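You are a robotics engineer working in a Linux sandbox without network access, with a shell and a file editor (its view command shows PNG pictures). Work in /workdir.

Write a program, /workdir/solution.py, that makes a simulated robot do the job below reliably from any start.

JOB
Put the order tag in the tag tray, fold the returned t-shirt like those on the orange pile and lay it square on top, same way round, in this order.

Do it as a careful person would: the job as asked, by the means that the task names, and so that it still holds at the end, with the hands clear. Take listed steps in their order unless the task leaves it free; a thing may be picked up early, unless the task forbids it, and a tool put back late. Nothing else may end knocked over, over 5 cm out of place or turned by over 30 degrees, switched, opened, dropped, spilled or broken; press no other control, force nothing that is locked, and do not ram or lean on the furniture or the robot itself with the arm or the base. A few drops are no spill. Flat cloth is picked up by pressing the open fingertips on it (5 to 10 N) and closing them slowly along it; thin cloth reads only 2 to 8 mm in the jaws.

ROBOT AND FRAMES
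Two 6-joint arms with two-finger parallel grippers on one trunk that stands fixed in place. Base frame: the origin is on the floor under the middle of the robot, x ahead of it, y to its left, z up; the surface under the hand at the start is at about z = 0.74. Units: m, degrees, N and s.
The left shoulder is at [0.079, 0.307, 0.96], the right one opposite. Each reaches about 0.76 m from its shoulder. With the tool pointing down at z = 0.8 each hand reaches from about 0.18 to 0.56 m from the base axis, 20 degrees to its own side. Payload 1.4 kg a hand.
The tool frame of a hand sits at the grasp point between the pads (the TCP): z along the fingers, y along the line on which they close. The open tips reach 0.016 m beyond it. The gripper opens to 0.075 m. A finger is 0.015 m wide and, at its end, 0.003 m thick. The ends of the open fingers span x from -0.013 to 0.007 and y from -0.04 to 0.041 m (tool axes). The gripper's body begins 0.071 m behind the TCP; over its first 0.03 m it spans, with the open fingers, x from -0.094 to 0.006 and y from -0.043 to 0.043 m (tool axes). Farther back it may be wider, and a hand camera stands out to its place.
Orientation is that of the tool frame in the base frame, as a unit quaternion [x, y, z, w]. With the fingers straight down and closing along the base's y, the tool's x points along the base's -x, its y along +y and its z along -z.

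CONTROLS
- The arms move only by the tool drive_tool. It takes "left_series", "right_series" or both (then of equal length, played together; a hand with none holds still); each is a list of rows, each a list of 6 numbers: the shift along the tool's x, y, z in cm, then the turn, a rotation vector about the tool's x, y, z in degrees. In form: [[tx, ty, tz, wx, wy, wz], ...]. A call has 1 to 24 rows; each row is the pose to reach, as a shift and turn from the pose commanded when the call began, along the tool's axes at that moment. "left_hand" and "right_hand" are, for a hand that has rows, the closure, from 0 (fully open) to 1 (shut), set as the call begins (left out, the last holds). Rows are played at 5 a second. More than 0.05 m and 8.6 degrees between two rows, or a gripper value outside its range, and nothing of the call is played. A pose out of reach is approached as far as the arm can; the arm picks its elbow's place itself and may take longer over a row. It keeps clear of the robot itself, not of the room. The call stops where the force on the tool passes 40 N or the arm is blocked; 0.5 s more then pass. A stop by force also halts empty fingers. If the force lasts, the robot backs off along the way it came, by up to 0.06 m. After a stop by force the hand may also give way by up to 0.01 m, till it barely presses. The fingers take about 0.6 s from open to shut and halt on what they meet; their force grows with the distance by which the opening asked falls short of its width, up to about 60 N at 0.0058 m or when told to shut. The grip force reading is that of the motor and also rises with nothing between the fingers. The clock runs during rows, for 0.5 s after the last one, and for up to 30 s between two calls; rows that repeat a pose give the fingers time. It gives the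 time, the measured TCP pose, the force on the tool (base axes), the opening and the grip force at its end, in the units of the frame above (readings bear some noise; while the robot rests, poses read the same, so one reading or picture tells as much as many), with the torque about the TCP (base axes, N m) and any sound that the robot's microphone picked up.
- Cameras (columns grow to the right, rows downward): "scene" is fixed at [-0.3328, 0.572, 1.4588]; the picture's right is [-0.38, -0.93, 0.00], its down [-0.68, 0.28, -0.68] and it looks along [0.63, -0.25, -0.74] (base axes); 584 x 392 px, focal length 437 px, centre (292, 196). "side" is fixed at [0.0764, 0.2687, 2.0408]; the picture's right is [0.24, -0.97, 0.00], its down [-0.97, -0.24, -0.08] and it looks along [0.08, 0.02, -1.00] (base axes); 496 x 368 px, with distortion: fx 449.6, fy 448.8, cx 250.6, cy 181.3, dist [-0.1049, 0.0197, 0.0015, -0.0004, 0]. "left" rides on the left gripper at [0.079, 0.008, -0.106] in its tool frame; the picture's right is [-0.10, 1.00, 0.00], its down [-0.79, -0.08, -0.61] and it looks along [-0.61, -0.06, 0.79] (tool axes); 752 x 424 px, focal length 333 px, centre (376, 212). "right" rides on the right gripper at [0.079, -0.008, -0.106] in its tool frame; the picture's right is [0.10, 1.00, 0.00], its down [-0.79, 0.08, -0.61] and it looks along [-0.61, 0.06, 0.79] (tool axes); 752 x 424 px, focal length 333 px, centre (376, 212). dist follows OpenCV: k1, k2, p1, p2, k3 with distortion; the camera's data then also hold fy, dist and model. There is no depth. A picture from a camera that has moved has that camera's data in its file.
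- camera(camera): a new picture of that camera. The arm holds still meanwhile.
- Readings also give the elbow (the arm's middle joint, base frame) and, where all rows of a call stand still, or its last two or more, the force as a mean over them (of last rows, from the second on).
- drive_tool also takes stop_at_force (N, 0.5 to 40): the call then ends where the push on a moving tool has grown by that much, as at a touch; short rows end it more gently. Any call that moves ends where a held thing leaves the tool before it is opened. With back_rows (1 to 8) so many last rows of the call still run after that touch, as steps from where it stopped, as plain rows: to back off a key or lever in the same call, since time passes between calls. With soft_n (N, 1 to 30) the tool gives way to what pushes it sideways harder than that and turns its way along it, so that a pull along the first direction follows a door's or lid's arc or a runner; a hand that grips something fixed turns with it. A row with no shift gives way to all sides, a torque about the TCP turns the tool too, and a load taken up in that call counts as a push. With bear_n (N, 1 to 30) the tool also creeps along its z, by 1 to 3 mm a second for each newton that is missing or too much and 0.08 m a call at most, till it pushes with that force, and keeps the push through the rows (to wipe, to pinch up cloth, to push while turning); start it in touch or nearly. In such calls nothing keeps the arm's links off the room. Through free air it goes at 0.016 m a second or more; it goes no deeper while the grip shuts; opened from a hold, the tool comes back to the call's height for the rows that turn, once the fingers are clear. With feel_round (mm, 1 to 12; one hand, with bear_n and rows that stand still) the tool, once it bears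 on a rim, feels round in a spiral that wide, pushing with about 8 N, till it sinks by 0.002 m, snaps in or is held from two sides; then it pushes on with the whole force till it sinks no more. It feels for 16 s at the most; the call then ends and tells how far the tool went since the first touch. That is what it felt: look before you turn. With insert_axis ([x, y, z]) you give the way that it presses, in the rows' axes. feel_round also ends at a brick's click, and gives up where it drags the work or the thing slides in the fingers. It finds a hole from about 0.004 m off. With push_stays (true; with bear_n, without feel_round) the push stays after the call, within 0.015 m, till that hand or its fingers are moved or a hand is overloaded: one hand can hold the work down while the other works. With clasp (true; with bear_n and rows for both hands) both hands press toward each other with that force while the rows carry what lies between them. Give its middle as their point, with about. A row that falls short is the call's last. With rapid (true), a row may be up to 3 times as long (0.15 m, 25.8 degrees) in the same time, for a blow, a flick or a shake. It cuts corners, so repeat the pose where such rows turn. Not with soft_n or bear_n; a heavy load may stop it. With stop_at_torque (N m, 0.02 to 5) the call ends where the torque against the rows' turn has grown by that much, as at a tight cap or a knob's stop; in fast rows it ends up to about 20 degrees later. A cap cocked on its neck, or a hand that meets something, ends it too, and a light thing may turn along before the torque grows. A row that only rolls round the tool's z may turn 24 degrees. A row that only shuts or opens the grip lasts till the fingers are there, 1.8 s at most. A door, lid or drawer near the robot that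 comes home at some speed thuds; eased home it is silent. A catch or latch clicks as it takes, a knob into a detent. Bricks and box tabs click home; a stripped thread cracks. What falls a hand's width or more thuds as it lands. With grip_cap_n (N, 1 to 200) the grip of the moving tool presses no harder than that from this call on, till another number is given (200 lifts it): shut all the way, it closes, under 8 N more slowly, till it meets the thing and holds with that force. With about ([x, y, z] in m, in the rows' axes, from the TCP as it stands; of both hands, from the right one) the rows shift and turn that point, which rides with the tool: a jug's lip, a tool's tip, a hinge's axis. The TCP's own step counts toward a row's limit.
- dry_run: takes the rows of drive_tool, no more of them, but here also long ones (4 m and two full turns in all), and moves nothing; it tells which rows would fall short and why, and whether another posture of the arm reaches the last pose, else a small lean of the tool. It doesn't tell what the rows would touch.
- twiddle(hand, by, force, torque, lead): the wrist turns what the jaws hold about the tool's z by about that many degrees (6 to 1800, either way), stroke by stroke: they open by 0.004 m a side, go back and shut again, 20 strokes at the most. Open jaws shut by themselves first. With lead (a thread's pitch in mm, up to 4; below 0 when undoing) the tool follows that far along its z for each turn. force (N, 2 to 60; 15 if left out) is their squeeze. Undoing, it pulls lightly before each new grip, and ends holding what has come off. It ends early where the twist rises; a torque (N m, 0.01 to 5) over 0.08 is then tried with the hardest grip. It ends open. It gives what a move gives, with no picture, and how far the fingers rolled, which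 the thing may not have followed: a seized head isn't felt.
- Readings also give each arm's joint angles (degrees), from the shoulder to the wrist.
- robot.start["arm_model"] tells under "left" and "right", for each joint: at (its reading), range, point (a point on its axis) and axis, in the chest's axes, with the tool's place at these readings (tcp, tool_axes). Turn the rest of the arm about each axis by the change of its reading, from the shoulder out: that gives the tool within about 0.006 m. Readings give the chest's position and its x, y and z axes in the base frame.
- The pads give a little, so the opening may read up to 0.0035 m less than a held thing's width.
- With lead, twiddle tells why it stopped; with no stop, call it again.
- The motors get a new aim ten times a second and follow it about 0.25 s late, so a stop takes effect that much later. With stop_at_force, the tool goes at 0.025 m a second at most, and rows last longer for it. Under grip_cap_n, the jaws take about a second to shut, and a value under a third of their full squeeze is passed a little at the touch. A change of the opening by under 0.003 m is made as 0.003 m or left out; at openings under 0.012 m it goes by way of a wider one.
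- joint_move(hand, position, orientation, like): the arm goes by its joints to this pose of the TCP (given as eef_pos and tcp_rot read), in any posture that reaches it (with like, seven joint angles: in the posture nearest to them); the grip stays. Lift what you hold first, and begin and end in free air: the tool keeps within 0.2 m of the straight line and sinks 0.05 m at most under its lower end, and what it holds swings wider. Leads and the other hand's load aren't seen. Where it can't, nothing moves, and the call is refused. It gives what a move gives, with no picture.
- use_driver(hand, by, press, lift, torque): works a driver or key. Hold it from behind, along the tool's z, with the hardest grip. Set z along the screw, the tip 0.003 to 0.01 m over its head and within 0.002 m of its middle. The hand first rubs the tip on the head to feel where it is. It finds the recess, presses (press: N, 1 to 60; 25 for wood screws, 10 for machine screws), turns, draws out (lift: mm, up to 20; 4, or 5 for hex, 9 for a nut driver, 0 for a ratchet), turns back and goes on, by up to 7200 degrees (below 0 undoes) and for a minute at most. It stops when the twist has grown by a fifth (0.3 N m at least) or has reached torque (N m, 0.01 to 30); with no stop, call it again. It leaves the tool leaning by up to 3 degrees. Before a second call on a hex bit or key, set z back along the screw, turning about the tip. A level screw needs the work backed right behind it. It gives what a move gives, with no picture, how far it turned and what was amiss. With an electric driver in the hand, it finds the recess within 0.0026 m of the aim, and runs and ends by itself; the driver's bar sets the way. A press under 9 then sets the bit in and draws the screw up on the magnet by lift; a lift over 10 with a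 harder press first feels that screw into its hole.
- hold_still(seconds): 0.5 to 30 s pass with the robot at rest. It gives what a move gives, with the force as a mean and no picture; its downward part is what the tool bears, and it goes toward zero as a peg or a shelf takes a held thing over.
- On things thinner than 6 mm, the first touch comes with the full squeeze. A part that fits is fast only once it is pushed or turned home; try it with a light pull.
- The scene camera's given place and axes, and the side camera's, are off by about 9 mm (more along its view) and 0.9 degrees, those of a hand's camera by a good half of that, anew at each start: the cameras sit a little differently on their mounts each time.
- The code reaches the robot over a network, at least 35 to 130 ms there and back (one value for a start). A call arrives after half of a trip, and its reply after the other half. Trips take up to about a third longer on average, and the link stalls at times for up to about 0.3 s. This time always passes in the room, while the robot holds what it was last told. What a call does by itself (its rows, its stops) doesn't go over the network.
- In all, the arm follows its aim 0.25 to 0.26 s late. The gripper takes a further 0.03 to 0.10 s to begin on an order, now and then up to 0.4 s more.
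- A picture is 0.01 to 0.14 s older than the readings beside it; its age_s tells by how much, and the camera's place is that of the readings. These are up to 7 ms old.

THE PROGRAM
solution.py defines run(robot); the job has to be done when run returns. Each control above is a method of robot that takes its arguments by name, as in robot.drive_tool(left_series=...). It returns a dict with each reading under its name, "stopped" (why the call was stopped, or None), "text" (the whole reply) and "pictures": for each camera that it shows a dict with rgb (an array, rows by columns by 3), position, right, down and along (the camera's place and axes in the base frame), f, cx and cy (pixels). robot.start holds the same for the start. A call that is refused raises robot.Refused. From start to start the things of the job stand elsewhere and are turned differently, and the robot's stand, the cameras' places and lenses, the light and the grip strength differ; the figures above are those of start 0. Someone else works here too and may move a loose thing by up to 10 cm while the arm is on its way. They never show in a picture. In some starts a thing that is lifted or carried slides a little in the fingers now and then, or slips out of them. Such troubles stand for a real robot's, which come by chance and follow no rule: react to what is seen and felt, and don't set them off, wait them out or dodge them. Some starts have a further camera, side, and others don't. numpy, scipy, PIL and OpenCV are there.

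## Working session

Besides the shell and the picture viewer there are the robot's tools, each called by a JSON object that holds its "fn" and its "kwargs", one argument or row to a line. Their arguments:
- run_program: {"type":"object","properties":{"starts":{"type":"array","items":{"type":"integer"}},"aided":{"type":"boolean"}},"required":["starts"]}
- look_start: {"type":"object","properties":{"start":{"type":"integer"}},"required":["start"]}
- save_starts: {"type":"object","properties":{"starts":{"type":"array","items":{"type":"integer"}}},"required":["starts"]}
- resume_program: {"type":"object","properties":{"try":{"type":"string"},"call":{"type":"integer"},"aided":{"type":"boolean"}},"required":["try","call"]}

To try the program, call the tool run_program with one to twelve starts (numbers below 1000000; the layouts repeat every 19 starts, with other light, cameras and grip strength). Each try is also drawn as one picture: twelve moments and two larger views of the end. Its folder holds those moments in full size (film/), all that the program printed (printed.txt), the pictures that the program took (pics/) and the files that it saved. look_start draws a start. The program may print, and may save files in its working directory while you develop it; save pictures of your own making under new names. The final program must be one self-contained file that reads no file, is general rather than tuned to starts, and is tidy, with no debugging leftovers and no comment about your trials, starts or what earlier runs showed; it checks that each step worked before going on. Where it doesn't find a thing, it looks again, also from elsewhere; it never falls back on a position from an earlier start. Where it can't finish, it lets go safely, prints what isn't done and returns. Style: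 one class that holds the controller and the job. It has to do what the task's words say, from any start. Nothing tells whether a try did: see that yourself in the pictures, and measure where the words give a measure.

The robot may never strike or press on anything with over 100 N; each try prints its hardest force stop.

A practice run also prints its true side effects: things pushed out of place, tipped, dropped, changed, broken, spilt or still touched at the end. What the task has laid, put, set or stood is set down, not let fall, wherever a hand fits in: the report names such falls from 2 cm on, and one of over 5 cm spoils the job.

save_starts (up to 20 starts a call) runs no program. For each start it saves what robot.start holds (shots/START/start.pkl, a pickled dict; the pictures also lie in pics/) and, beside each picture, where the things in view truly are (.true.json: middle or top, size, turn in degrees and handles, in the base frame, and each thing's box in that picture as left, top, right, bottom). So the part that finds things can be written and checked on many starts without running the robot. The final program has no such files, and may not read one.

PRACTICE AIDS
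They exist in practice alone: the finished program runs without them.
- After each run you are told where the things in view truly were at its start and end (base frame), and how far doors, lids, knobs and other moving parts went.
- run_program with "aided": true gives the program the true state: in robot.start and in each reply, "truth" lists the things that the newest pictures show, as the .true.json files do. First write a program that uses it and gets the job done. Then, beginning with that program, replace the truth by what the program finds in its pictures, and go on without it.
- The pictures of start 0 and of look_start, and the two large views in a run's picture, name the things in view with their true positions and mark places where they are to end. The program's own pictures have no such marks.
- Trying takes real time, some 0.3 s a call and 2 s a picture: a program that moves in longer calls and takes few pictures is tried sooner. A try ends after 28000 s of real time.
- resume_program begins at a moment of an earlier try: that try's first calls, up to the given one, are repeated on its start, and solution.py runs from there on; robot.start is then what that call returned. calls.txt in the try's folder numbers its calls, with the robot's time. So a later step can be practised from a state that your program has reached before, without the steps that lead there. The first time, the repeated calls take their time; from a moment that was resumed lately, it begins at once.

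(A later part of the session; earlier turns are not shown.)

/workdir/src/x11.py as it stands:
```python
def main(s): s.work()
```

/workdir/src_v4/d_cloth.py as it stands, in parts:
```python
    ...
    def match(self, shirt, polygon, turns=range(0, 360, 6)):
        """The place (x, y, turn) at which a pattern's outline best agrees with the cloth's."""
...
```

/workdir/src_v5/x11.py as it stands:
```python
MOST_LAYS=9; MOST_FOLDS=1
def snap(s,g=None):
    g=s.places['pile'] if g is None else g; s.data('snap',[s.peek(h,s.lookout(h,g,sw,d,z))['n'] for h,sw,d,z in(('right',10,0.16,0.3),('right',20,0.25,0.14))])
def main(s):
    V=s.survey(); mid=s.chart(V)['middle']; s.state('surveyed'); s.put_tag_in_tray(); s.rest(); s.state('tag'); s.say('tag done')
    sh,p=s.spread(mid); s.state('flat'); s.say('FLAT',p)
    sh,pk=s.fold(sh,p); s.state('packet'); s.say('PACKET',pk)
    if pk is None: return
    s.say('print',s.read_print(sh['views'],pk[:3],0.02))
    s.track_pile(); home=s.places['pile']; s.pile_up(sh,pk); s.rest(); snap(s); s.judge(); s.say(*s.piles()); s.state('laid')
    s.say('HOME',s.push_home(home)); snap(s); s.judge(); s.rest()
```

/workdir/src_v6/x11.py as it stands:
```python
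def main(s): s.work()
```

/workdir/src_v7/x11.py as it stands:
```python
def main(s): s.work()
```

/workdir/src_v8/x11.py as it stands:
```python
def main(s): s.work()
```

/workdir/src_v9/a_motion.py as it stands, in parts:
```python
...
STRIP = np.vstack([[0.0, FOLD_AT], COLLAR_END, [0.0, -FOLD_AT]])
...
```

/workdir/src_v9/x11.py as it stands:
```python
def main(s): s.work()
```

```bash
cd /workdir && cat src/f_pile.py
```

```text
    # ---------------------------------------------------------- sliding the pile

    def view_pile(self, hands, spread=1):
        pile = self.places['pile']
        return [self.peek(hand, self.lookout(hand, pile, swing * spread, 0.14, 0.32, -2 * swing))
                for hand in hands or [self.nearer_hand(pile)] for swing in (-10, 10)]

    def fit_pile(self, views, guess):
        """The pile's place near a guess, turned so that the print lies on its proper side; or None."""
        terms = [(np.arange(3), lambda place, view=view, eye=self.eye(view), blob=blob:
                  self.shape_misfit(view, eye, 'pile', place, blob), 1.0)
                 for view, blob in self.sightings(views, 'pile', guess, 0.16)]
        if len(terms) < 2:
            return None
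        top = self.grid((-0.09, -0.09), (0.091, 0.091), 0.003)
        for _ in range(2):
            fits = [self.adjust(guess + [0, 0, turn], np.array([0.05, 0.05, 60]), terms, np.geomspace(40, 4, 9))
                    for turn in (0, -20, 20)]
            place = max(fits, key=lambda place: sum((1 / (1 + (misfit(place) / 2) ** 2)).sum() for _, misfit, _ in terms))
            printed = np.vstack([top[self.sample(view, view['labels'], self.to_base(place, top), self.sizes['pile'][2]) == PRINT]
                                 for view in views])
            quarters = round(self.bearing(-printed.mean(axis=0)) / 90) if len(printed) > 200 else 0
            if not quarters:
                break
            guess = np.r_[place[:2], self.wrap(place[2] + 90 * quarters)]
        return place

    def track_pile(self, hands=None):
        """Find the pile again near where it is thought to be."""
        for attempt in range(1, 4):
            views = self.view_pile(hands, attempt)
            place = self.fit_pile(views, self.places['pile'])
            if place is not None:
                sun = self.read_print(views, self.place_in(place, self.sun), self.sizes['pile'][2])
                if sun is not None:
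                    turn = sun[2] - self.sun[2]
                    place = np.r_[self.to_base((*sun[:2], turn), -self.sun[:2]), turn]
                self.places['pile'] = place
                return
        self.look_for('pile')

    @staticmethod
    def spots_of(places, local):
        """Points given in the frames of many places, in the base frame."""
        turn, local = np.exp(1j * np.radians(places[..., 2])), np.asarray(local)
        spots = places[..., 0] + 1j * places[..., 1] + turn * (local[..., 0] + 1j * local[..., 1])
        return np.stack([spots.real, spots.imag], axis=-1)

    def cramping(self, places, boxes):
        """By how much the pile, at these places, comes too near to boxes, to the table's edge or to the end of reach."""
        spots = self.spots_of(places[..., None, :], PILE_RIM)
        room = np.minimum.reduce([self.outside(box, spots) for box in boxes]).min(axis=-1)
        radius = np.minimum(*(self.radius(hand, places) for hand in HANDS))
        return np.maximum([0.025 - room, 0.07 + self.outside(self.table, places), 0.3 * (radius - 0.61)], 0).sum(axis=0)

    def way_round(self, goal, boxes):
        """The place by way of which the pile slides to a goal, clear of boxes and within reach."""
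        start = self.places['pile']
        spots = np.vstack([goal[:2], self.grid((0.1, -0.7), (0.75, 0.5), 0.02).reshape(-1, 2)])
        vias = np.c_[spots, np.full(len(spots), start[2] + self.wrap(goal[2] - start[2]))]
        cramped = self.cramping(np.vstack([np.linspace(start, vias, 12), np.linspace(vias, vias[0], 12)]), boxes)
        first, second = (np.linalg.norm(spots - end[:2], axis=1) for end in (start, goal))
        radius = np.minimum(*(self.radius(hand, spots) for hand in HANDS))
        cost = (first + second + 10 * cramped.max(axis=0) + 10 * np.maximum(np.abs(radius - 0.42) - 0.17, 0)
                + 10 * np.maximum(0.12 - self.outside(MOUNTING_PLATE, spots), 0) + (first < 0.06))
        cost[1:] += 0.12
        cost[0] -= first[0] < 0.06
        return vias[cost.argmin()]

    def plan_slide(self, goal):
        """A hand and its poses, with the open fingertips on one spot of the pile all the way to a goal; or None."""
        start = self.places['pile']
        places = np.linspace(start, goal, 5)
        hand = min(HANDS, key=lambda hand: self.radius(hand, places).max())
        outward, turns = self.azimuth(hand, places[self.radius(hand, places).argmax()]), places[:, 2] - places[2, 2]
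        lead, options = 0.03 * self.direction(self.bearing(goal - start)), []
        for local, swing in itertools.product(self.grid((-0.07, -0.06), (0.071, 0.061), 0.01).reshape(-1, 2), range(-30, 31, 15)):
            spots, headings = self.spots_of(places, local), outward + swing + turns
            # The pull shifts the press ahead; too near the pile's edge, or the table's, that tips the shirts.
            margin = min(-self.outside((*place, *SIZES['pile'][:2]), spot + side * self.direction(heading + 90) + ahead)
                         for place, spot, heading in zip(places[::4], spots[::4], headings[::4])
                         for side in (-SLIDE_OPENING / 2, SLIDE_OPENING / 2) for ahead in (0, lead))
            if margin > 0.028 and self.room(spots, ()).min() > 0.105:
                stretch = max(self.radius(hand, spots).max() - 0.48, 0)
                options.append((stretch - 1.5 * min(margin, 0.045) + 0.1 * np.linalg.norm(local) + 1e-4 * abs(swing), spots, headings))
        for _, spots, headings in sorted(options, key=lambda option: option[0])[:25]:
            poses = [self.level_stance(hand, self.point(spot, SIZES['pile'][2] + 0.006), [heading], 22)
                     for spot, heading in zip(spots, headings)]
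            if all(poses) and self.within_joints(hand, poses[-1][0] + np.r_[lead, -0.02], poses[-1][1]):
                return hand, [(self.point(spot, SIZES['pile'][2]) - FINGER_TIP * axes[:, 2], axes)
                              for spot, (_, axes) in zip(spots, poses)]
        return None

    def plan_drag(self, goal, boxes, shortest):
        """The hand and poses that drag the pile as far towards a goal as it safely goes; or None."""
        start = self.places['pile']
        leg = self.way_round(goal, boxes) - start
        return next(filter(None, (self.plan_slide(start + share * leg * [1, 1, turned])
                                  for share, turned in itertools.product((1, 0.85, 0.7, 0.55, 0.4, 0.25), (1, 0.4))
                                  if share * np.linalg.norm(leg[:2]) > shortest)), None)

    def bear_down(self, hand, shift, axes):
        """Shift a pressing hand's aim, deeper or less deep as its force asks for; whether it followed."""
        deeper = np.clip((SLIDE_PRESS - self.reading[hand + '_wrist_force'][2]) / 1500, -0.005, 0.006)
        return self.move({hand: [(self.aimed(hand)[0] + np.r_[shift, -deeper], axes)]}, 0.06, lag=0.08)

    def drag_pile(self, hand, way):
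        """Press on the pile so firmly that it slides as one, and lead it along a way."""
        position, axes = way[0]
        self.travel(hand, self.shifted(hand, (position + 0.035 * UP, axes), (0, 0)), 0.16, SLIDE_OPENING)
        self.holding[hand] = True
        self.move({hand: [self.correct(hand, (position + 0.004 * UP, axes))]}, 0.06)
        for _ in range(12):
            if self.reading[hand + '_wrist_force'][2] > SLIDE_PRESS - 2:
                break
            self.bear_down(hand, (0, 0), axes)
        run = (way[-1][0] - position)[:2]
        # The loaded arm gives, so the fingertips stay a little behind their reading.
        goal = self.actual(hand)[0][:2] + run * (1 + 0.012 / np.linalg.norm(run))
        for _ in range(50):
            left = goal - self.actual(hand)[0][:2]
            distance = np.linalg.norm(left)
            step = min(distance, 0.02)
            share = np.clip(1 - (distance - step) / np.linalg.norm(run), 0, 0.999) * (len(way) - 1)
            axes = self.between(way[int(share)], way[int(share) + 1], share % 1)[1]
            if (distance < 0.005 or not self.bear_down(hand, left * step / distance, axes)
                    or self.reading[hand + '_wrist_force'][2] < 0.45 * SLIDE_PRESS):
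                break
        # The sideways pull is let off first, or the top shirt would slip as the press eases.
        position, axes = self.actual(hand)[0], self.aimed(hand)[1]
        self.move({hand: [(np.r_[position[:2], self.aimed(hand)[0][2]], axes)]}, 0.06, lag=0.08)
        self.holding[hand] = False
        self.move({hand: [self.shifted(hand, (position + rise * UP, axes), (0, 0)) for rise in (0.005, 0.08)]}, 0.1)
        self.places['pile'] = self.places['pile'] + np.r_[run - (goal - position[:2]), self.wrap(
            self.bearing(axes[:, 1]) - self.bearing(way[0][1][:, 1]))]

    def push_attitudes(self):
        """Tool axes, best first, in which only the shut fingertips lead along x, each with the TCP's offset."""
        options, normals = [], np.r_[self.direction(np.array([-10, 10])), np.zeros((1, 2))]
        for lean, towards, roll in itertools.product(range(6, 55, 6), range(-80, 81, 20), range(0, 360, 15)):
            axes = self.turn(2, towards) @ self.turn(1, -lean) @ self.turn(2, roll) @ TOOL_DOWN
            end, body = FINGER_END @ axes.T, FINGER_BODY @ axes.T
            lead, floor = end[end[:, 0].argmax()], end[:, 2].min()
            gap = ((lead - body) @ normals).min()
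            if gap > 0.002 and lead[2] - floor < 0.01 and body[:, 2].min() - floor > 0.004:
                options.append((min(gap, 0.02) - 0.5 * (lead[2] - floor) - 1e-4 * lean, axes,
                                np.array([-lead[0], -lead[1], 0.005 - floor])))
        return [option[1:] for option in sorted(options, key=lambda option: -option[0])]

    def push_poses(self, spots, normal, check):
        """Poses, all in one attitude, with the fingertips leading along a normal at the spots; or None."""
        turn = self.turn(2, normal)
        for axes, offset in self.push_attitudes:
            poses = [(self.point(spot, 0) + turn @ offset, turn @ axes) for spot in spots]
            if check(*poses):
                return poses
        return None

    def push_reach(self):
        """How far from its shoulder a hand can push, for normals every ten degrees off the arm's direction."""
        reach = np.zeros(37)
        for index in range(19):
            for radius in np.arange(0.7, 0.2, -0.015):
                if self.push_poses([BASE['left'][:2] + (radius, 0)], 10 * index,
                                   lambda pose: self.within_joints('left', *pose)):
                    reach[index] = reach[36 - index] = radius
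                    break
        return reach

    def push_moves(self):
        """Pushes in the pile's frame, as rows: contact, normal, the fingertips' stroke, and the pile's shift and turn."""
        rows = []
        for normal, offset, slant, length in itertools.product(
                (0, 90, 180, 270), (-0.07, -0.045, -0.02, 0.0, 0.02, 0.045, 0.07), (-15, 0), (0.02, 0.045, 0.08)):
            depth, span = PILE_FOOT / 2 if normal % 180 == 0 else PILE_FOOT[::-1] / 2
            start = np.array([-depth, offset * span / 0.1])
            stroke, place, contact = length * self.direction(slant * np.sign(offset)), np.zeros(3), start.copy()
            for _ in range(8):
                # Quasi-static pushing: the force keeps within the friction cone, and the tip slides if it has to.
                step, lever = self.to_local((0, 0, place[2]), stroke / 8), np.array([-contact[1], contact[0]])
                mobility = np.eye(2) + np.outer(lever, lever) / PILE_GYRATION ** 2
                force = np.linalg.solve(mobility, step)
                force = np.array([1.0, np.clip(force[1] / force[0], -PUSH_FRICTION, PUSH_FRICTION)])
                force *= step[0] / (mobility @ force)[0]
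                contact[1] += step[1] - (mobility @ force)[1]
                place = np.r_[self.to_base(place, force), place[2] + np.degrees(lever @ force / PILE_GYRATION ** 2)]
            if (offset or not slant) and abs(place[2]) < 26 and abs(contact[1]) < span - 0.012:
                frame = (0, 0, normal)
                rows.append([*self.to_base(frame, start), normal + place[2] / 2, *self.to_base(frame, stroke),
                             *self.to_base(frame, place[:2]), place[2]])
        return np.array(rows)

    def push_margin(self, hand, places, move):
        """How far within a hand's reach a push is, at these places of the pile."""
        margins = []
        for share in (-0.2, 1.0):
            spots = self.spots_of(places, move[:2] + share * move[3:5])
            away = spots - BASE[hand][:2]
            off = (places[..., 2] + move[2] - np.degrees(np.arctan2(away[..., 1], away[..., 0]))) % 360
            margins += [np.interp(off, np.arange(0, 361, 10), self.push_reach) - 0.015 - self.radius(hand, spots),
                        self.radius(hand, spots) - 0.22, self.outside(MOUNTING_PLATE, spots) - 0.09]
        return np.minimum.reduce(margins)

    def push_price(self, places, move, boxes):
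        """What a push costs at these places of the pile; without end where the hands lack reach or room for it."""
        behind = [self.spots_of(places, move[:2] - back * self.direction(move[2])) for back in (0.025, 0.06, 0.09)]
        margin = np.minimum.reduce([np.maximum(*(self.push_margin(hand, places, move) for hand in HANDS)),
                                    -self.outside(self.table, behind[0]) - 0.012, self.outside(self.wall(), behind[2]) - 0.085,
                                    *(self.outside(box, spots) - 0.025 for box in boxes for spots in behind[:2])])
        return np.where(margin > 0, PUSH_COST + 2 * np.maximum(0.025 - margin, 0), np.inf)

    def pushed(self, places, move):
        return np.concatenate([self.spots_of(places, move[5:7]), places[..., 2:] + move[7]], axis=-1)

    def miss(self, places, goal):
        """How far the pile is from a goal at these places, its turn included."""
        return np.linalg.norm(places[..., :2] - goal[:2], axis=-1) + 0.0012 * np.abs(self.wrap(places[..., 2] - goal[2]))

    def push_outlook(self, goal, boxes):
        """A function that tells for places of the pile how far from a goal it will end, the pushes' cost included."""
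        start, step = self.places['pile'], np.array([0.015, 0.015, 7.5])
        ends = np.array([start, [*goal[:2], start[2] + self.wrap(goal[2] - start[2])]])
        low, high = ends[1] - step * np.ceil((ends[1] - ends.min(axis=0)) / step + (12, 12, 8)), ends.max(axis=0) + step * (12, 12, 8)
        places = np.stack(np.meshgrid(*map(np.arange, low, high, step), indexing='ij'), axis=-1)
        cramped = 4 * np.maximum(self.cramping(places, boxes) - self.cramping(ends, boxes).max(), 0)
        outlook, free = self.miss(places, goal) + cramped, cramped < 0.1

        def look_up(places):
            cells = np.c_[places[:, :2], start[2] + self.wrap(places[:, 2] - start[2])] - low
            return ndimage.map_coordinates(outlook, (cells / step).T, order=1, cval=1.0)
        pushes = []
        for move in self.push_moves:
            price = self.push_price(places[free], move, boxes) + cramped[free]
            cells = tuple(index[price < np.inf] for index in np.nonzero(free))
            pushes.append((cells, price[price < np.inf], ((self.pushed(places[cells], move) - low) / step).T))
        for _ in range(8):
            for cells, price, arrivals in pushes:
                outlook[cells] = np.minimum(outlook[cells], price + ndimage.map_coordinates(outlook, arrivals, order=1, cval=1.0))
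        return look_up

    def plan_pushes(self, goal, boxes, outlook):
        """The pushes that are better than leaving the pile where it is, best first, with what they come to."""
        place = self.places['pile'][None]
        totals = [self.push_price(place, move, boxes)[0] + outlook(self.pushed(place, move))[0] for move in self.push_moves]
        return [(totals[index], self.push_moves[index]) for index in np.argsort(totals) if totals[index] < self.miss(place[0], goal)]

    def push_pile(self, move):
        """Make a push with the shut fingertips against the lowest shirt; False if no hand can."""
        place = self.places['pile']
        contact, normal = self.to_base(place, move[:2]), place[2] + move[2]
        stroke, back = self.to_base((0, 0, place[2]), move[3:5]), -0.03 * self.direction(normal)
        side = round(move[2] / 90) % 4
        slack = self.push_slack.get(side, 0.008)
        touch = contact + slack * self.direction(normal)
        for hand in sorted(HANDS, key=lambda hand: -self.push_margin(hand, place, move)):
            poses = self.push_poses([contact + back, touch, touch + stroke], normal, lambda first, second, last: (
                self.reaches(hand, *first) and self.reaches(hand, *second) and self.reaches(hand, *last, ['tray'])))
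            above = poses and self.lean(hand, poses[0][0] + 0.09 * UP, poses[0][1])
            if above:
                self.travel(hand, above, 0.15, 0.0)
                if (self.move({hand: [(poses[0][0] + 0.015 * UP, poses[0][1])]}, 0.12)
                        and self.move({hand: [self.correct(hand, poses[0])]}, 0.08)):
                    self.move({hand: [self.correct(hand, pose) for pose in poses[1:]]}, 0.07)
                    self.places['pile'] = self.pushed(place, move)
                position, axes = self.aimed(hand)
                self.move({hand: [self.lean(hand, position + np.r_[back, rise], axes) for rise in (0.01, 0.1)]}, 0.15)
                expected = self.places['pile']
                self.track_pile()
                lost = (expected - self.places['pile'])[:2] @ self.direction(normal)
                self.push_slack[side] = np.clip(slack + 0.6 * lost, 0.0, 0.03)
                return True
        return False

    def slide_pile(self, goal, boxes=()):
        """Bring the pile to a place, round boxes, looking after each move; whether it is there."""
        boxes = [*boxes, self.box_of('tray'), (*MOUNTING_PLATE[:3], *np.subtract(MOUNTING_PLATE[3:5], 0.04))]
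        outlook, prospects = self.push_outlook(goal, boxes), []
        for _ in range(MOST_PUSHES):
            miss = self.miss(self.places['pile'], goal)
            if miss < 0.02:
                break
            pushes = self.plan_pushes(goal, boxes, outlook)
            prospects.append(pushes[0][0] if pushes else np.inf)
            # It is dragged only where pushes get nowhere, and never with the t-shirt on top.
            stuck = prospects[-1] > 0.072 or min(prospects[-4:]) > min(prospects[:-4], default=np.inf) - 0.004
            drag = stuck and miss > 0.045 and self.sizes['pile'] != LOADED_PILE and self.plan_drag(goal, boxes, 0.06)
            if drag:
                self.drag_pile(*drag)
                self.track_pile()
                prospects.clear()
            elif stuck and miss < 0.03 or not any(self.push_pile(move) for _, move in pushes[:20]):
                break
        return self.miss(self.places['pile'], goal) < 0.04

    # -------------------------------------------------------------------- piling

    def plan_carry(self, shirt, packet):
        """Waypoints that take the folded t-shirt by the corners of its fold and draw it up on the pile; or None."""
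        pile, top = self.places['pile'], SIZES['pile'][2]
        spots = self.corner_spots(shirt, (*packet[:2], packet[2] + 180), 0.005, 0.016)
        width = np.linalg.norm(spots['left'] - spots['right']) + 0.004
        way = [(0, 0), (0, 0.03), (0.08, 0.1), (0.25, 0.15), (0.55, 0.15), (0.78, 0.115), (0.92, top + 0.03), (1, top + 0.018)]
        tips = {hand: [self.point(spots[hand] + share * (self.to_base(pile, (-0.086, side * width)) - spots[hand]), height)
                       for share, height in way] for hand, side in zip(HANDS, (0.5, -0.5))}
        turns = [self.turn(2, min(1, 1.5 * share) * self.wrap(pile[2] - packet[2])) for share, _ in way]
        return self.plan_hold(tips, turns, packet[2] + 90)

    def carry_to_pile(self, shirt, packet):
        """Lay the folded t-shirt on the pile; False if the fingers got no hold of it."""
        ways = self.plan_carry(shirt, packet)
        if ways is None:
            raise RuntimeError('the folded t-shirt is out of reach')
        shifts = self.pinch({hand: way[0] for hand, way in ways.items()}, shirt, 0.05)
        if shifts:
            self.sizes['pile'] = LOADED_PILE
            if not self.move({hand: [self.shifted(hand, pose, (shifts[hand] - shifts[self.other(hand)]) / 2)
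                                     for pose in way[1:]] for hand, way in ways.items()}, 0.1):
                raise RuntimeError('the t-shirt has slipped on its way to the pile')
        self.let_go(HANDS, opening=0.035)
        return bool(shifts)

    def inspect_pile(self):
        """Note the t-shirt's print on the pile, to track the pile by; whether the t-shirt lies square."""
        pile, views = self.places['pile'], self.view_pile(HANDS)
        local = self.grid((-0.17, -0.15), (0.17, 0.15), CELL)
        seen = np.array([self.sample(view, view['labels'], self.to_base(pile, local), LOADED_PILE[2]) for view in views])
        cloth = local[((seen == CLOTH).sum(axis=0) > 2) & ~(seen == TABLE).any(axis=0)]
        overhang = (self.outside((0, 0, 0, *PILE_FOOT), cloth) > 0.018 + self.leniency).sum() * CELL ** 2
        printed = np.vstack([local[labels == PRINT] for labels in seen])
        if len(printed) * CELL ** 2 < 0.001 * len(views):
            return False
        self.sun = np.r_[np.median(printed, axis=0), 0.0]
        sun = self.read_print(views, self.place_in(pile, self.sun), LOADED_PILE[2])
        if sun is not None:
            self.sun = np.r_[self.to_local(pile, sun), self.wrap(sun[2] - pile[2])]
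        return (np.abs(self.sun - PILE_SUN) < (0.028 + self.leniency, 0.026 + self.leniency, 13)).all() and overhang < 3e-4

    def take_off_pile(self):
        """Lift a t-shirt that lies badly on the pile off it again."""
        for spot in self.to_base(self.places['pile'], [(-0.02, 0.0), (0.06, 0.0), (0.0, 0.05), (0.0, -0.05)]):
            hand = self.nearer_hand(spot)
            pose = self.level_stance(hand, self.point(spot, LOADED_PILE[2] + FINGER_TIP),
                                     self.azimuth(hand, spot) + np.array([0, -30, 30]))
            if pose:
                self.travel(hand, self.lean(hand, pose[0] + 0.04 * UP, pose[1]), 0.17, 0.05)
                self.close_on_cloth({hand: pose}, 7)
                if self.has_cloth(hand):
                    self.trail(hand, [(spot, 0.2), (spot, 0.48)])
                    break
                self.let_go([hand])
        self.sizes['pile'], self.sun = SIZES['pile'], np.array(PILE_SUN)
```

```bash
cd /workdir && cat src/z_dev.py; cat dev/rep.py; ls dev tmp | head -150; ls runs 2>/dev/null | tail -5; ls
```

```text
import pickle, time, traceback
class Budget(Exception): pass
BUDGET=11; CALLS=1150
class Dev(ShirtFolder):
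    def __init__(s, robot):
        super().__init__(robot); s.n=0; s.f=open('trace.txt','w'); s.lf=open('log.pkl','wb'); s.truth={}; s.keep(robot.start); s.t0=time.time()
        s.dump('start',None,{k:v for k,v in robot.start.items() if k!='pictures'},list(robot.start['pictures']))
    def keep(s,r):
        for t in r.get('truth') or []:
            if t['name'].startswith('folded') and t['centre'][2]<0.785: continue
            s.truth[t['name']]=t
    def dump(s,*a): pickle.dump((s.n,)+a,s.lf); s.lf.flush()
    def say(s,*a): print(f"[{s.n}] t={s.reading['time_s']:.0f}/{time.time()-s.t0:.0f}",*[np.round(x,3) if isinstance(x,(np.ndarray,float)) else x for x in a],file=s.f,flush=True)
    def call(s,control,**k):
        if s.n>CALLS: raise Budget()
        r=super().call(control,**k); s.n+=1; s.keep(r); s.lastreply=r
        d={a:b for a,b in r.items() if a not in('pictures','text')}
        if control=='camera':
            p=dict(r['pictures'][k['camera']]); p['rgb']=cv2.imencode('.jpg',p['rgb'][:,:,::-1],[1,96,cv2.IMWRITE_JPEG_SAMPLING_FACTOR,cv2.IMWRITE_JPEG_SAMPLING_FACTOR_444])[1]; d['pictures']={k['camera']:p}
        s.dump(control,k,d,dict(s.command))
        if r.get('stopped'): s.say('STOP',r['stopped'])
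        return r
    def keep_track(s,hand,*a):
        c=s.command[hand]; ok=super().keep_track(hand,*a)
        if not ok: s.say('SHORT',hand,'cmd',c[0],'read',s.read_pose(hand)[0],s.angle_between(c[1],s.read_pose(hand)[1]),s.reading[hand+'_wrist_force'])
        return ok
    def data(s,tag,d): s.dump('data',tag,d,None)
    def watch(s,*a,**k):
        sh=super().watch(*a,**k); s.record(sh); return sh
    def record(s,sh,**k):
        t=s.truth.get('returned t-shirt',{}); s.data('shirt',dict(outline=sh['outline'],print=sh['print'],truth=t,views=[v['n'] for v in sh['views']],**k)); s.say('shirt area',sh['area'],'open',t.get('lies_open'))
    def shoot(s,c):
        v=super().shoot(c); v['n']=s.n; return v
    def realign(s,h,*a):
        r=super().realign(h,*a); s.ra[h]=r; return r
    ra={}
    def pinch(s,poses,*a,**k):
        ok=super().pinch(poses,*a,**k); s.data('pinch',{h:p[0]+0.015*p[1][:,2] for h,p in poses.items()})
        for h,p in poses.items(): s.say('pinch',h,p[0][:2],'shift',np.round(s.ra[h]*1000),'miss',np.round((s.actual(h)[0]-p[0]-np.r_[s.ra[h],0])*1000),'tilt',round(np.degrees(np.arccos(-p[1][2,2]))),'w',s.grip_width(h))
        return ok
    def set_jaws(s,hands,opening,**k):
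        r=super().set_jaws(hands,opening,**k)
        if 'bear_n' in k and not all(map(s.has_cloth,hands)): s.say('EMPTY',[h for h in hands if not s.has_cloth(h)])
        return r
    def judge(s):
        if 'returned t-shirt' not in s.truth: return
        t=s.truth['returned t-shirt']; p=s.truth['folded orange t-shirt']; p=(*p['centre'][:2],p['yaw']+90); L=lambda x:np.round(1000*s.to_local(p,x)).astype(int).tolist()
        s.say('JUDGE corners',L(t['corners']),'neck',L(t['neck']),'own',L(t['own_corners']),'z',[round(1000*(c[2]-.802)) for c in t['own_corners']+[t['neck']]],'top',round(t['top_z']-.802,3))
    def piles(s):
        T=sorted([t for t in s.lastreply.get('truth') or [] if t['name'].startswith('folded')],key=lambda t:-t['centre'][2]); T=[(*t['centre'][:2],t['yaw']+90) for t in T]
        return T and (np.round(T[0],3), [np.round(np.r_[1000*s.to_local(T[0],t[:2]),t[2]-T[0][2]]).tolist() for t in T[1:]])
    def track_pile(s,*a,**k):
        g=s.places['pile']; V=super().track_pile(*a,**k); s.say('pile guess',g,'seen',s.places['pile'],*s.piles()); return V
    def bear_down(s,h,*a):
        r=super().bear_down(h,*a); s.fs.append(round(s.reading[h+'_wrist_force'][2])); return r
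    def drag_pile(s,h,way,*a):
        s.fs=[]; super().drag_pile(h,way,*a); s.say('drag',h,way[0][0],way[-1][0],'tilt',[round(np.degrees(np.arccos(-p[1][2,2]))) for p in way],s.fs)
    def lay_out(s,*a):
        s.say('lay',*a); s.lays+=1; return super().lay_out(*a)
    lays=0
    def plan_grasp(s,*a):
        if s.lays>=BUDGET: raise Budget()
        g=super().plan_grasp(*a); s.say('grasp',g and g[0]); return g
    def lift_and_stretch(s,*a):
        w=super().lift_and_stretch(*a); s.say('width',w); return w
    def fetch(s,*a): s.say('fetch'); s.lays+=1; return super().fetch(*a)
    def set_down(s): s.say('SETDOWN',s.holding); return super().set_down()
    def spread(s,*a):
        r=super().spread(*a); s.state('flat'); s.say('FLAT',r[1]); return r
    def fold_sides(s,*a):
        r=super().fold_sides(*a); s.state('strip'); s.say('STRIP'); return r
    def is_neat(s,sh,pk):
        r=super().is_neat(sh,pk); sun=s.read_print(sh['views'],s.place_in(pk,PILE_SUN),0.02); s.state('packet')
        s.say('PACKET',r,pk,'out',np.percentile(s.outside(pk,sh['outline']),98),'sun',None if sun is None else np.r_[s.to_local(pk,sun),sun[2]-pk[2]]); return r
    def slide_tray(s,g):
        s.say('tray from',s.places['tray'],'to',g); r=super().slide_tray(g); t=s.truth.get('tag tray',{}); s.say('TRAY',r,s.places['tray'],t.get('centre'),t.get('yaw')); s.state('tray'); return r
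    def slide_pile(s,g,*a):
        s.say('pile to',g); r=super().slide_pile(g,*a); s.say('SLID',r,s.places['pile']-g); s.state('slid')
        if not a: s.data('snap',[v['n'] for v in s.view_pile(None)]); s.judge()
        return r
    def inspect_pile(s):
        r=super().inspect_pile(); s.say('INSPECT',r,s.sun); s.state('laid'); s.judge(); s.say(*s.piles()); return r
    def persist(s,step,tries):
        def logged():
            s.say('STEP',step.__name__)
            try: step()
            except Exception as e: s.say('FAILED',traceback.format_exc()[-700:] if not isinstance(e,RuntimeError) else repr(e)); raise
            s.state(step.__name__)
        logged.__name__=step.__name__
        return super().persist(logged,tries)
    def state(s,tag): s.dump('state',tag,{k:v for k,v in s.__dict__.items() if k in('errors','places','table','truth','holding','homes','sun','sizes','fixtures')},None)
def run(robot):
    s=Dev(robot)
    try: main(s)
    except Exception: s.say(traceback.format_exc())
    s.state('end'); s.say('end')
def restore(s,errors,places,table):
    s.errors={k:np.array(v) for k,v in errors.items()}; s.places={k:np.array(v) for k,v in places.items()}; s.table=np.array(table)
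    s.fixed_cameras=[k for k in errors if k not in HANDS]; s.fixtures=[*ROBOT_PARTS,s.wall()]; s.state('restored')
"""offline access to a logged try"""
import sys; sys.path.insert(0,'/workdir/dev')
from fake import *
import glob
np.set_printoptions(precision=3,suppress=True,linewidth=200)
M=module()
def entries(d):
    out=[]
    with open(d+'/log.pkl','rb') as f:
        while True:
            try: out.append(pickle.load(f))
            except EOFError: return out
class One:
    def __init__(s,start): s.start=start
    def camera(s,camera): return s.next
class Log:
    def __init__(s,d,state=None):
        s.E=entries(d); st=dict(s.E[0][3]); st['pictures']=dict.fromkeys(s.E[0][4]); s.rob=One(st); s.b=M.ShirtFolder(s.rob)
        s.states=[(e[0],e[2],e[3]) for e in s.E if e[1]=='state']; s.shots=[e[0] for e in s.E if e[1]=='camera']; s.by={e[0]:e for e in s.E if e[1] not in('state','start','data')}
        s.data=[(e[0],e[2],e[3]) for e in s.E if e[1]=='data']
        s.truth={}
        for e in s.by.values():
            for t in e[3].get('truth') or []:
                if not(t['name'].startswith('folded') and t['centre'][2]<0.785): s.truth.setdefault(t['name'],t)
        if state is not None: s.use(state)
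    def use(s,i):
        for k,v in s.states[i][2].items():
            if k!='truth': setattr(s.b,k,v)
    def view(s,n):
        s.b.reading=([s.rob.start]+[x[3] for k,x in s.by.items() if k<n and 'left_eef_pos' in x[3]])[-1]
        e=s.by[n]; c=e[2]['camera']; r=dict(e[3]); p=dict(r['pictures'][c]); p['rgb']=cv2.imdecode(p['rgb'],1)[:,:,::-1].copy(); r['pictures']={c:p}; s.rob.next=r
        v=s.b.shoot(c); v['n']=n; v['truth']=r.get('truth'); return v
    def views(s,a=0,b=1e9): return [s.view(n) for n in s.shots if a<=n<=b]
PAL=np.array([[60,60,60],[130,130,60],[255,60,0],[0,110,255],[0,255,255],[200,230,255]],'u1')
def tile(T,cols):
    h=max(t.shape[0] for t in T); w=max(t.shape[1] for t in T); T=[np.pad(t,((0,h-t.shape[0]),(0,w-t.shape[1]),(0,0))) for t in T]
    while len(T)%cols: T.append(0*T[0])
    return np.vstack([np.hstack(T[i:i+cols]) for i in range(0,len(T),cols)])
def save(T,cols,scale=1,name='m'):
    im=tile(T,cols); cv2.imwrite(f'/workdir/tmp/{name}.png',cv2.resize(im,None,fx=scale,fy=scale,interpolation=cv2.INTER_AREA))
dev:
base.py
cal0.py
cal1.py
calls.py
creases.py
cutter.py
e1.py
e2.py
e3.py
e4.py
ends.py
fake.py
folds.py
kin.py
last.sh
lay.py
mont.py
pics.py
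rep.py
seq.py
snap.py
st.py
sub.py
tools.py
top.py
tr.sh

tmp:
S.pkl
cal_003_start10_left.pkl
cal_003_start10_right.pkl
cal_003_start16_left.pkl
cal_003_start16_right.pkl
cal_003_start4_left.pkl
cal_003_start4_right.pkl
casts.pkl
charts.pkl
e1.py
e10.py
e11.py
e12.py
e2.py
e3.py
e4.py
e5.py
e6.py
e7.py
e8.py
e9.py
layouts.pkl
log.pkl
m.png
m1.png
m2.png
o.png
o1.txt
o2.txt
o_10_11_12.txt
o_13_15_18.txt
o_1_6.txt
o_2_3_4.txt
o_5_8_9.txt
ortho.py
p1.py
pinches.pkl
pushes.npy
r1.py
r2.py
r3.py
sheet.py
sheet0.png
sheet1.png
sheet2.png
sheet2.py
sheet3.png
sheet4.png
t.png
t1.py
t10.py
t11.py
t12.py
t13.py
t14.py
t15.py
t16.py
t17.py
t18.py
t19.py
t2.py
t20.py
t21.py
t22.py
t23.py
t24.py
t25.py
t26.py
t27.py
t28.py
t3.py
t30.py
t31.py
t32.py
t33.py
t34.py
t35.py
t36.py
t4.py
t40.py
t41.py
t42.py
t5.py
t50.py
t51.py
t52.py
t53.py
t54.py
t6.py
t60.py
t61.py
t62.py
t63.py
t7.py
t8.py
t9.py
trace.txt
037_start64
037_start66
037_start68
037_start70
037_start75
__pycache__
dev
mk.sh
pics
runs
shots
solution.py
src
src_v1
src_v2
src_v3
src_v4
src_v5
src_v6
src_v7
src_v8
src_v9
start0
tmp
```

```bash
cd /workdir && cat dev/tr.sh dev/seq.py; ls -d 03* | tr '\n' ' '; ls runs | tail -20 | tr '\n' ' '; for d in 037_start*; do echo "== $d"; grep -E "grasp|width|fetch|shirt area|FLAT|SETDOWN| lay " $d/trace.txt | sed -E 's/^\[([0-9]+)\] t=[0-9\/]+ //' | tr '\n' ' ' | sed -E "s/grasp/\ngrasp/g; s/fetch/\nfetch/g; s/'//g; s/([0-9]\.[0-9]{3})[0-9]+/\1/g" | cut -c1-190 | head -14; done
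```

```text
#!/bin/bash
grep "^\[" /workdir/runs/$1/trace.txt | grep -v "pinch \|shirt area\|Traceback\|FAILED line" | sed 's/t=[0-9]*\/[0-9]* //; s/array//g; s/; the commanded pose.*//; s/  */ /g; s/0\././g; s/(the readings are from after the stop)//' | cut -c1-${2:-230}
"""seq.py run [starts]: one row per try of the charted shirt at each look"""
from rep import *
def panel(L,d,pins=(),res=0.0022,size=0.72,centre=None):
    b=L.b; c=(d['outline'].min(0)+d['outline'].max(0))/2 if centre is None else np.array(centre); G=b.grid(c-size/2,c+size/2,res)[::-1,::-1]; A=0; W=1e-6
    for n in d['views']:
        v=L.view(n); lab=b.sample(v,cv2.erode((v['labels']!=0).astype('u1')|cv2.dilate((v['labels']==3).astype('u1'),np.ones((5,5))),np.ones((3,3))),G,d.get('h',.005))
        e=b.eye(v)[0]; D=np.linalg.norm(G-e[:2],axis=2); h=e[2]-.74; w=lab*(v['focal'][0]*h/(D*D+h*h)/1000)**6*(h*h/(D*D+h*h))**2
        A=A+w[...,None]*b.sample(v,v['rgb'],G,d.get('h',.005))[:,:,::-1]; W=W+w
    im=A/W[...,None]; im=np.ascontiguousarray(np.clip(im*190/np.percentile(im[...,2],97),0,255).astype('u1'))
    px=lambda p:(int((c[1]+size/2-p[1])/res),int((c[0]+size/2-p[0])/res))
    for k,col in(('outline',(255,255,255)),('model',(0,255,0))):
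        if d.get(k) is not None and (k!='outline' or OUT): cv2.polylines(im,[np.array([px(p) for p in d[k]])],True,col,1)
    t=d['truth']
    if t:
        for k,p in enumerate(t['own_corners']+[t['neck']]): cv2.circle(im,px(p),2,(255,0,255),-1); cv2.putText(im,'0123n'[k],px(p),0,.5,(0,255,255))
    for h,p in pins: cv2.drawMarker(im,px(p),(255,0,0) if h=='left' else (0,0,255),1,10,2)
    cv2.putText(im,f"{L.name} #{d['views'][-1]} {t.get('lies_open','')} {np.round(c,2)} {d.get('tag','')}",(2,12),0,.42,(255,255,255)); return im
OUT=os.environ.get('OUT')
def panels(d,**k):
    L=Log(d,-1); L.name=d.split('start')[-1]; T=[]
    for i,(n,tag,x) in enumerate(L.data):
        if tag!='shirt': continue
        pins=[]
        for m,t,y in L.data[i+1:]:
            if t=='shirt': break
            if t=='pinch': pins+=list(y.items())
        T.append(lambda x=x,pins=pins:panel(L,x,pins,**k))
    return T
if __name__=='__main__':
    ds=[f'/workdir/runs/{sys.argv[1]}_start{s}' for s in sys.argv[2].split(',')] if len(sys.argv)>2 and sys.argv[2]!='-' else sorted(glob.glob(f'/workdir/runs/{sys.argv[1]}_start*'))
    sl=eval('slice(%s)'%sys.argv[3]) if len(sys.argv)>3 else slice(None)
    res=float(sys.argv[4]) if len(sys.argv)>4 else 0.0022; size=float(sys.argv[5]) if len(sys.argv)>5 else 0.7
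    R=[[f() for f in panels(d,res=res,size=size)[sl]] for d in ds]; R=[r for r in R if r]; cols=int(1920/R[0][0].shape[1]); n=max(map(len,R))
    n=min(cols,n) if n*2>cols else n
    T=[t for r in R for t in r+[0*r[0]]*(-len(r)%n)]; save(T,min(len(T),cols//n*n))
036_start44 036_start45 036_start46 036_start48 036_start49 036_start51 036_start53 036_start56 037_start57 037_start58 037_start59 037_start60 037_start61 037_start62 037_start63 037_start64 037_start66 037_start68 037_start70 037_start75 == 037_start*ls: cannot access '03*': No such file or directory
grep: 037_start*/trace.txt: No such file or directory
```

```bash
cd /workdir/runs; ls | sed 's/_.*//' | uniq -c | tail -12 | tr '\n' ' '; cat > /workdir/dev/lays.py <<'E'
import sys,glob,re
for run in sys.argv[1:]:
    for d in sorted(glob.glob(f'/workdir/runs/{run}_start*')):
        n=int(d.split('start')[-1]); out=[]
        for l in open(d+'/trace.txt'):
            m=re.match(r'\[(\d+)\] t=\S+ (.*)',l)
            if not m: continue
            t=m.group(2)
            if t.startswith('shirt area'): w=t.split(); out.append(f'[{round(float(w[2])*1000)}]')
            elif t.startswith('grasp'):
                k=re.findall(r"'(\w)\w*'|(True|False)",t); out.append(''.join(a or b[0] for a,b in k) or t[6:10])
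            elif t.startswith('width'): w=t.split()[1]; out.append('w'+(w if w=='None' else str(round(float(w)*100))))
            elif t.startswith('fetch'): out.append('FETCH')
            elif t.startswith('FLAT'): out.append('FLAT!')
            elif t.startswith('STRIP'): out.append('STRIP')
            elif t.startswith('PACKET'): out.append('P'+t[7])
            elif t.startswith('SETDOWN'): out.append('SD')
        s=' '.join(out); s=re.sub(r'FLAT!.*?(STRIP|$)',r'FLAT! \1',s)
        print(run,n,f'L{n%19}',s)
E
python /workdir/dev/lays.py 035 036 037
```

```text
      1 026       1 027       1 028       1 029       1 030       1 031      12 032       1 033      12 034       1 035      12 036      12 037 035 16 L16 
036 38 L0 [33] SD [36] [36] None FETCH SD [34] None FETCH SD [37] None FETCH SD [38] None FETCH SD [38] None FETCH SD [39] None FETCH SD [38] None FETCH SD [39] None FETCH SD [38] None FETCH SD [38] None FETCH SD [39]
036 39 L1 [31] None FETCH [41] any w39 SD [65] ssF w42 [73] shT wNone SD [59] any w35 [86] any w46 SD [86] hhT w29 [130] FLAT! STRIP [72] PF [72] PF [72] PF SD [73] any w16 [90] ssF w33 [110] shT w35 SD [88]
036 41 L3 [31] any w43 [76] shF w35 [129] shF w32 [128] hhT w26 [122] ssF w42 [131] hhT w31 [142] FLAT! STRIP SD [67] None FETCH [51] any w46 [88] shT w36 [129] hhT w27 [113]
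036 42 L4 [33] any w28 [69] shT wNone SD [47] any w30 [56] any w41 [80] hsF w34 [127] hhT w25 [111] shF w30 [129] hsF w33 [134] hhT w25 [116] ssF w40 [139]
036 44 L6 [30] None FETCH [48] any w40 [73] None FETCH [50] any w52 SD [86] ssF w45 SD [84] hsT w28 [115] hhT w29 [122] ssF w38 [117]
036 45 L7 [33] [41] None FETCH SD [46] None FETCH SD [45] None FETCH SD [45] None FETCH SD [45] None FETCH SD [43] None FETCH SD [42] None FETCH SD [40] None FETCH SD [39] None FETCH SD [37] None FETCH SD [34]
036 46 L8 [32] any w39 [80] hsF w29 [118] hhT w26 [138] FLAT! STRIP [43] PF SD [43] any w23 [46] any w19 [70] hhT w53 [88] hhT w36 [122] shT w28 [113] ssF w34 [99] hhT w26 [130]
036 48 L10 [31] any w19 [72] hsF w26 [121] hhT w26 [126] ssF w36 [131] hhT w27 [133] ssF w41 [132] hhT w29 [134] FLAT! STRIP [74] PF [73] PF [37] PT
036 49 L11 [32] any w22 [81] hhF w30 [94] hhT w36 [78] ssF w34 [124] hhT w29 [133] ssF w47 [119] hhT w30 [137] FLAT! STRIP [43] PT
036 51 L13 [32] any w23 [54] any w48 [103] hhT w32 [140] FLAT! STRIP [38] PT SD [39] any w22 [60] any w41 SD [96] hsF SD [98] hhF w38 SD [131] hsT w29 SD [129] hhT w28 [143] hsT w31 [160] hhT w30 [160]
036 53 L15 [32] any w32 [92] hhT w22 [130] ssF w33 [131] hhT w30 [144] FLAT! STRIP [41] PT SD SD
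036 56 L18 [31] any w19 [73] ssT w35 [110] ssF w39 [100] hhT w30 [136] FLAT! STRIP [37] PT SD SD
037 57 L0 [33] [32] None FETCH [38] None FETCH [55] any w47 [63] any w48 [76] hhT w35 [66] hhT w36 [85] hsF w31 [51] any wNone SD [51] any w42 [64] any w44 [66] hhF w27 [54]
037 58 L1 [34] None FETCH SD [35] None FETCH SD [34] None FETCH SD [36] None FETCH SD [35] None FETCH SD [36] None FETCH SD [36] None FETCH SD [35] None FETCH SD [35] None FETCH SD [35] None FETCH SD [35] None FETCH SD [36]
037 59 L2 [31] any w36 [43] any w40 [71] hhT w35 [104] shF w30 [116] hhT w25 [112] hhT w27 [118] ssF w38 [127] hhT w29 [138] FLAT! STRIP [77] PF [76] PF [77] PF [76] PF [36] PT SD [33] [40] any w28 [65] any w38 [97] shT w33 [133]
037 60 L3 [32] any w43 [77] shF w35 [128] shF w35 [126] shT w28 [119] hhT w28 [123] ssF w44 [119] hhT w29 [142] FLAT! STRIP [39] PT
037 61 L4 [32] any w26 [58] any w35 [76] ssT w39 [76] hsF w34 [130] hsF w36 [128] hhT w29 [114] hhT w27 [122] ssF w38 [113] hhT w29 [132] FLAT! 
037 62 L5 [31] any w22 [83] shF w33 [99] ssT w38 [131] shF w34 [124] hhT w25 [98] hsF w30 [111] ssT w40 [117] shT w24 [93] ssF w38 [96] hsF w33 [119] hsT w34 [130]
037 63 L6 [30] None FETCH [42] None FETCH [37] any w36 [81] hhT w29 [73] hhT w22 [82] shF w31 [85] hhT w29 [93] shF w36 [95] shT w17 [78] any w35 [91] shT w36 [53]
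037 64 L7 [31] [31] any w40 [94] shF w34 [123] shT w31 [120] hhT w28 [111] ssF w44 [119] hhT w29 [131] FLAT! STRIP [46] PF SD [46] any w26 [42] any w34 [54] any w48 [83] hhT w34 [100] ssF w36 [113]
037 66 L9 [32] any w22 [87] ssF w26 [88] hhT w23 [95] ssF w37 [86] hhT w25 [120] ssF w41 [109] hhT w30 [139] FLAT! STRIP [37] PT SD [28] [42] any SD [49] any SD [54] any SD [69] hsF
037 68 L11 [33] any w25 [91] ssF w41 [103] shT w35 [116] hhF w25 [102] hsF w32 [119] hhT w27 [111] hhT w25 [116] ssF w40 [132] hhT w29 [142] FLAT! STRIP [39] PT
037 70 L13 [31] any w30 [71] shF w25 [112] ssF wNone SD [111] hhT w18 [117] hsT w30 [85] hhT w44 [105] ssF w43 [120] hhT w29 [136] FLAT! STRIP [42] PT
037 75 L18 [31] any w19 [67] hhF w26 [111] hhT w29 [141] FLAT! STRIP [82] PF [81] PF [81] PF [81] PF [82] PF SD [82] ssF w18 [92] any w18 [98] hhT w29 [134] ssF w40 [130] hhT w29 [136] FLAT! STRIP [38] PT
```

```bash
cd /workdir && ./mk.sh src/x11.py && cd dev && OMP_NUM_THREADS=1 python seq.py 037 57 "0,14" 0.0024 0.9 && grep -E " lay |grasp|width|pile to|SLID|TRAY" ../runs/037_start57/trace.txt | cut -c1-150
```

```text
[114] t=129/147 pile to [ 0.46   0.66  22.499]
[402] t=702/869 SLID False [  0.191  -0.573 -26.401]
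[426] t=730/894 grasp None
[461] t=781/1099 grasp None
[496] t=830/1256 grasp any
[510] t=851/1375 width 0.468
[510] t=851/1375 lay 0.44 [  0.38   0.38 -30.  ] 0.25
[542] t=898/1567 grasp any
[556] t=922/1707 width 0.478
[556] t=922/1708 lay 0.44 [  0.38   0.38 -30.  ] 0.25
[588] t=969/1857 grasp ('hem', 'hem', True)
[602] t=996/2008 width 0.346
[602] t=996/2009 lay 0.346 [  0.36   0.14 -10.  ] 0.33
[622] t=1026/2139 grasp ('hem', 'hem', True)
[648] t=1063/2405 width 0.356
[648] t=1063/2406 lay 0.356 [  0.36   0.14 -10.  ] 0.33
[667] t=1090/2527 grasp ('hem', 'sleeve', False)
[679] t=1112/2674 width 0.312
[679] t=1112/2675 lay 0.312 [0.64 0.12 5.  ] -0.34
[698] t=1141/2810 grasp any
[720] t=1169/2974 width None
[720] t=1169/2975 lay 0.3 [  0.36   0.35 -30.  ] 0.2
[752] t=1216/3104 grasp any
[768] t=1246/3303 width 0.425
[768] t=1246/3304 lay 0.425 [  0.38   0.38 -30.  ] 0.25
[800] t=1293/3466 grasp any
[813] t=1316/3571 width 0.439
[813] t=1316/3572 lay 0.439 [  0.38   0.38 -30.  ] 0.25
[845] t=1362/3701 grasp ('hem', 'hem', False)
[858] t=1390/3811 width 0.274
[858] t=1390/3812 lay 0.274 [  0.36   0.14 -10.  ] 0.33
    grasp = self.plan_grasp(shirt, place, tried)
  File "solution.py", line 2093, in plan_grasp
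    grasp = self.plan_grasp(shirt, place, tried)
  File "solution.py", line 2093, in plan_grasp
```

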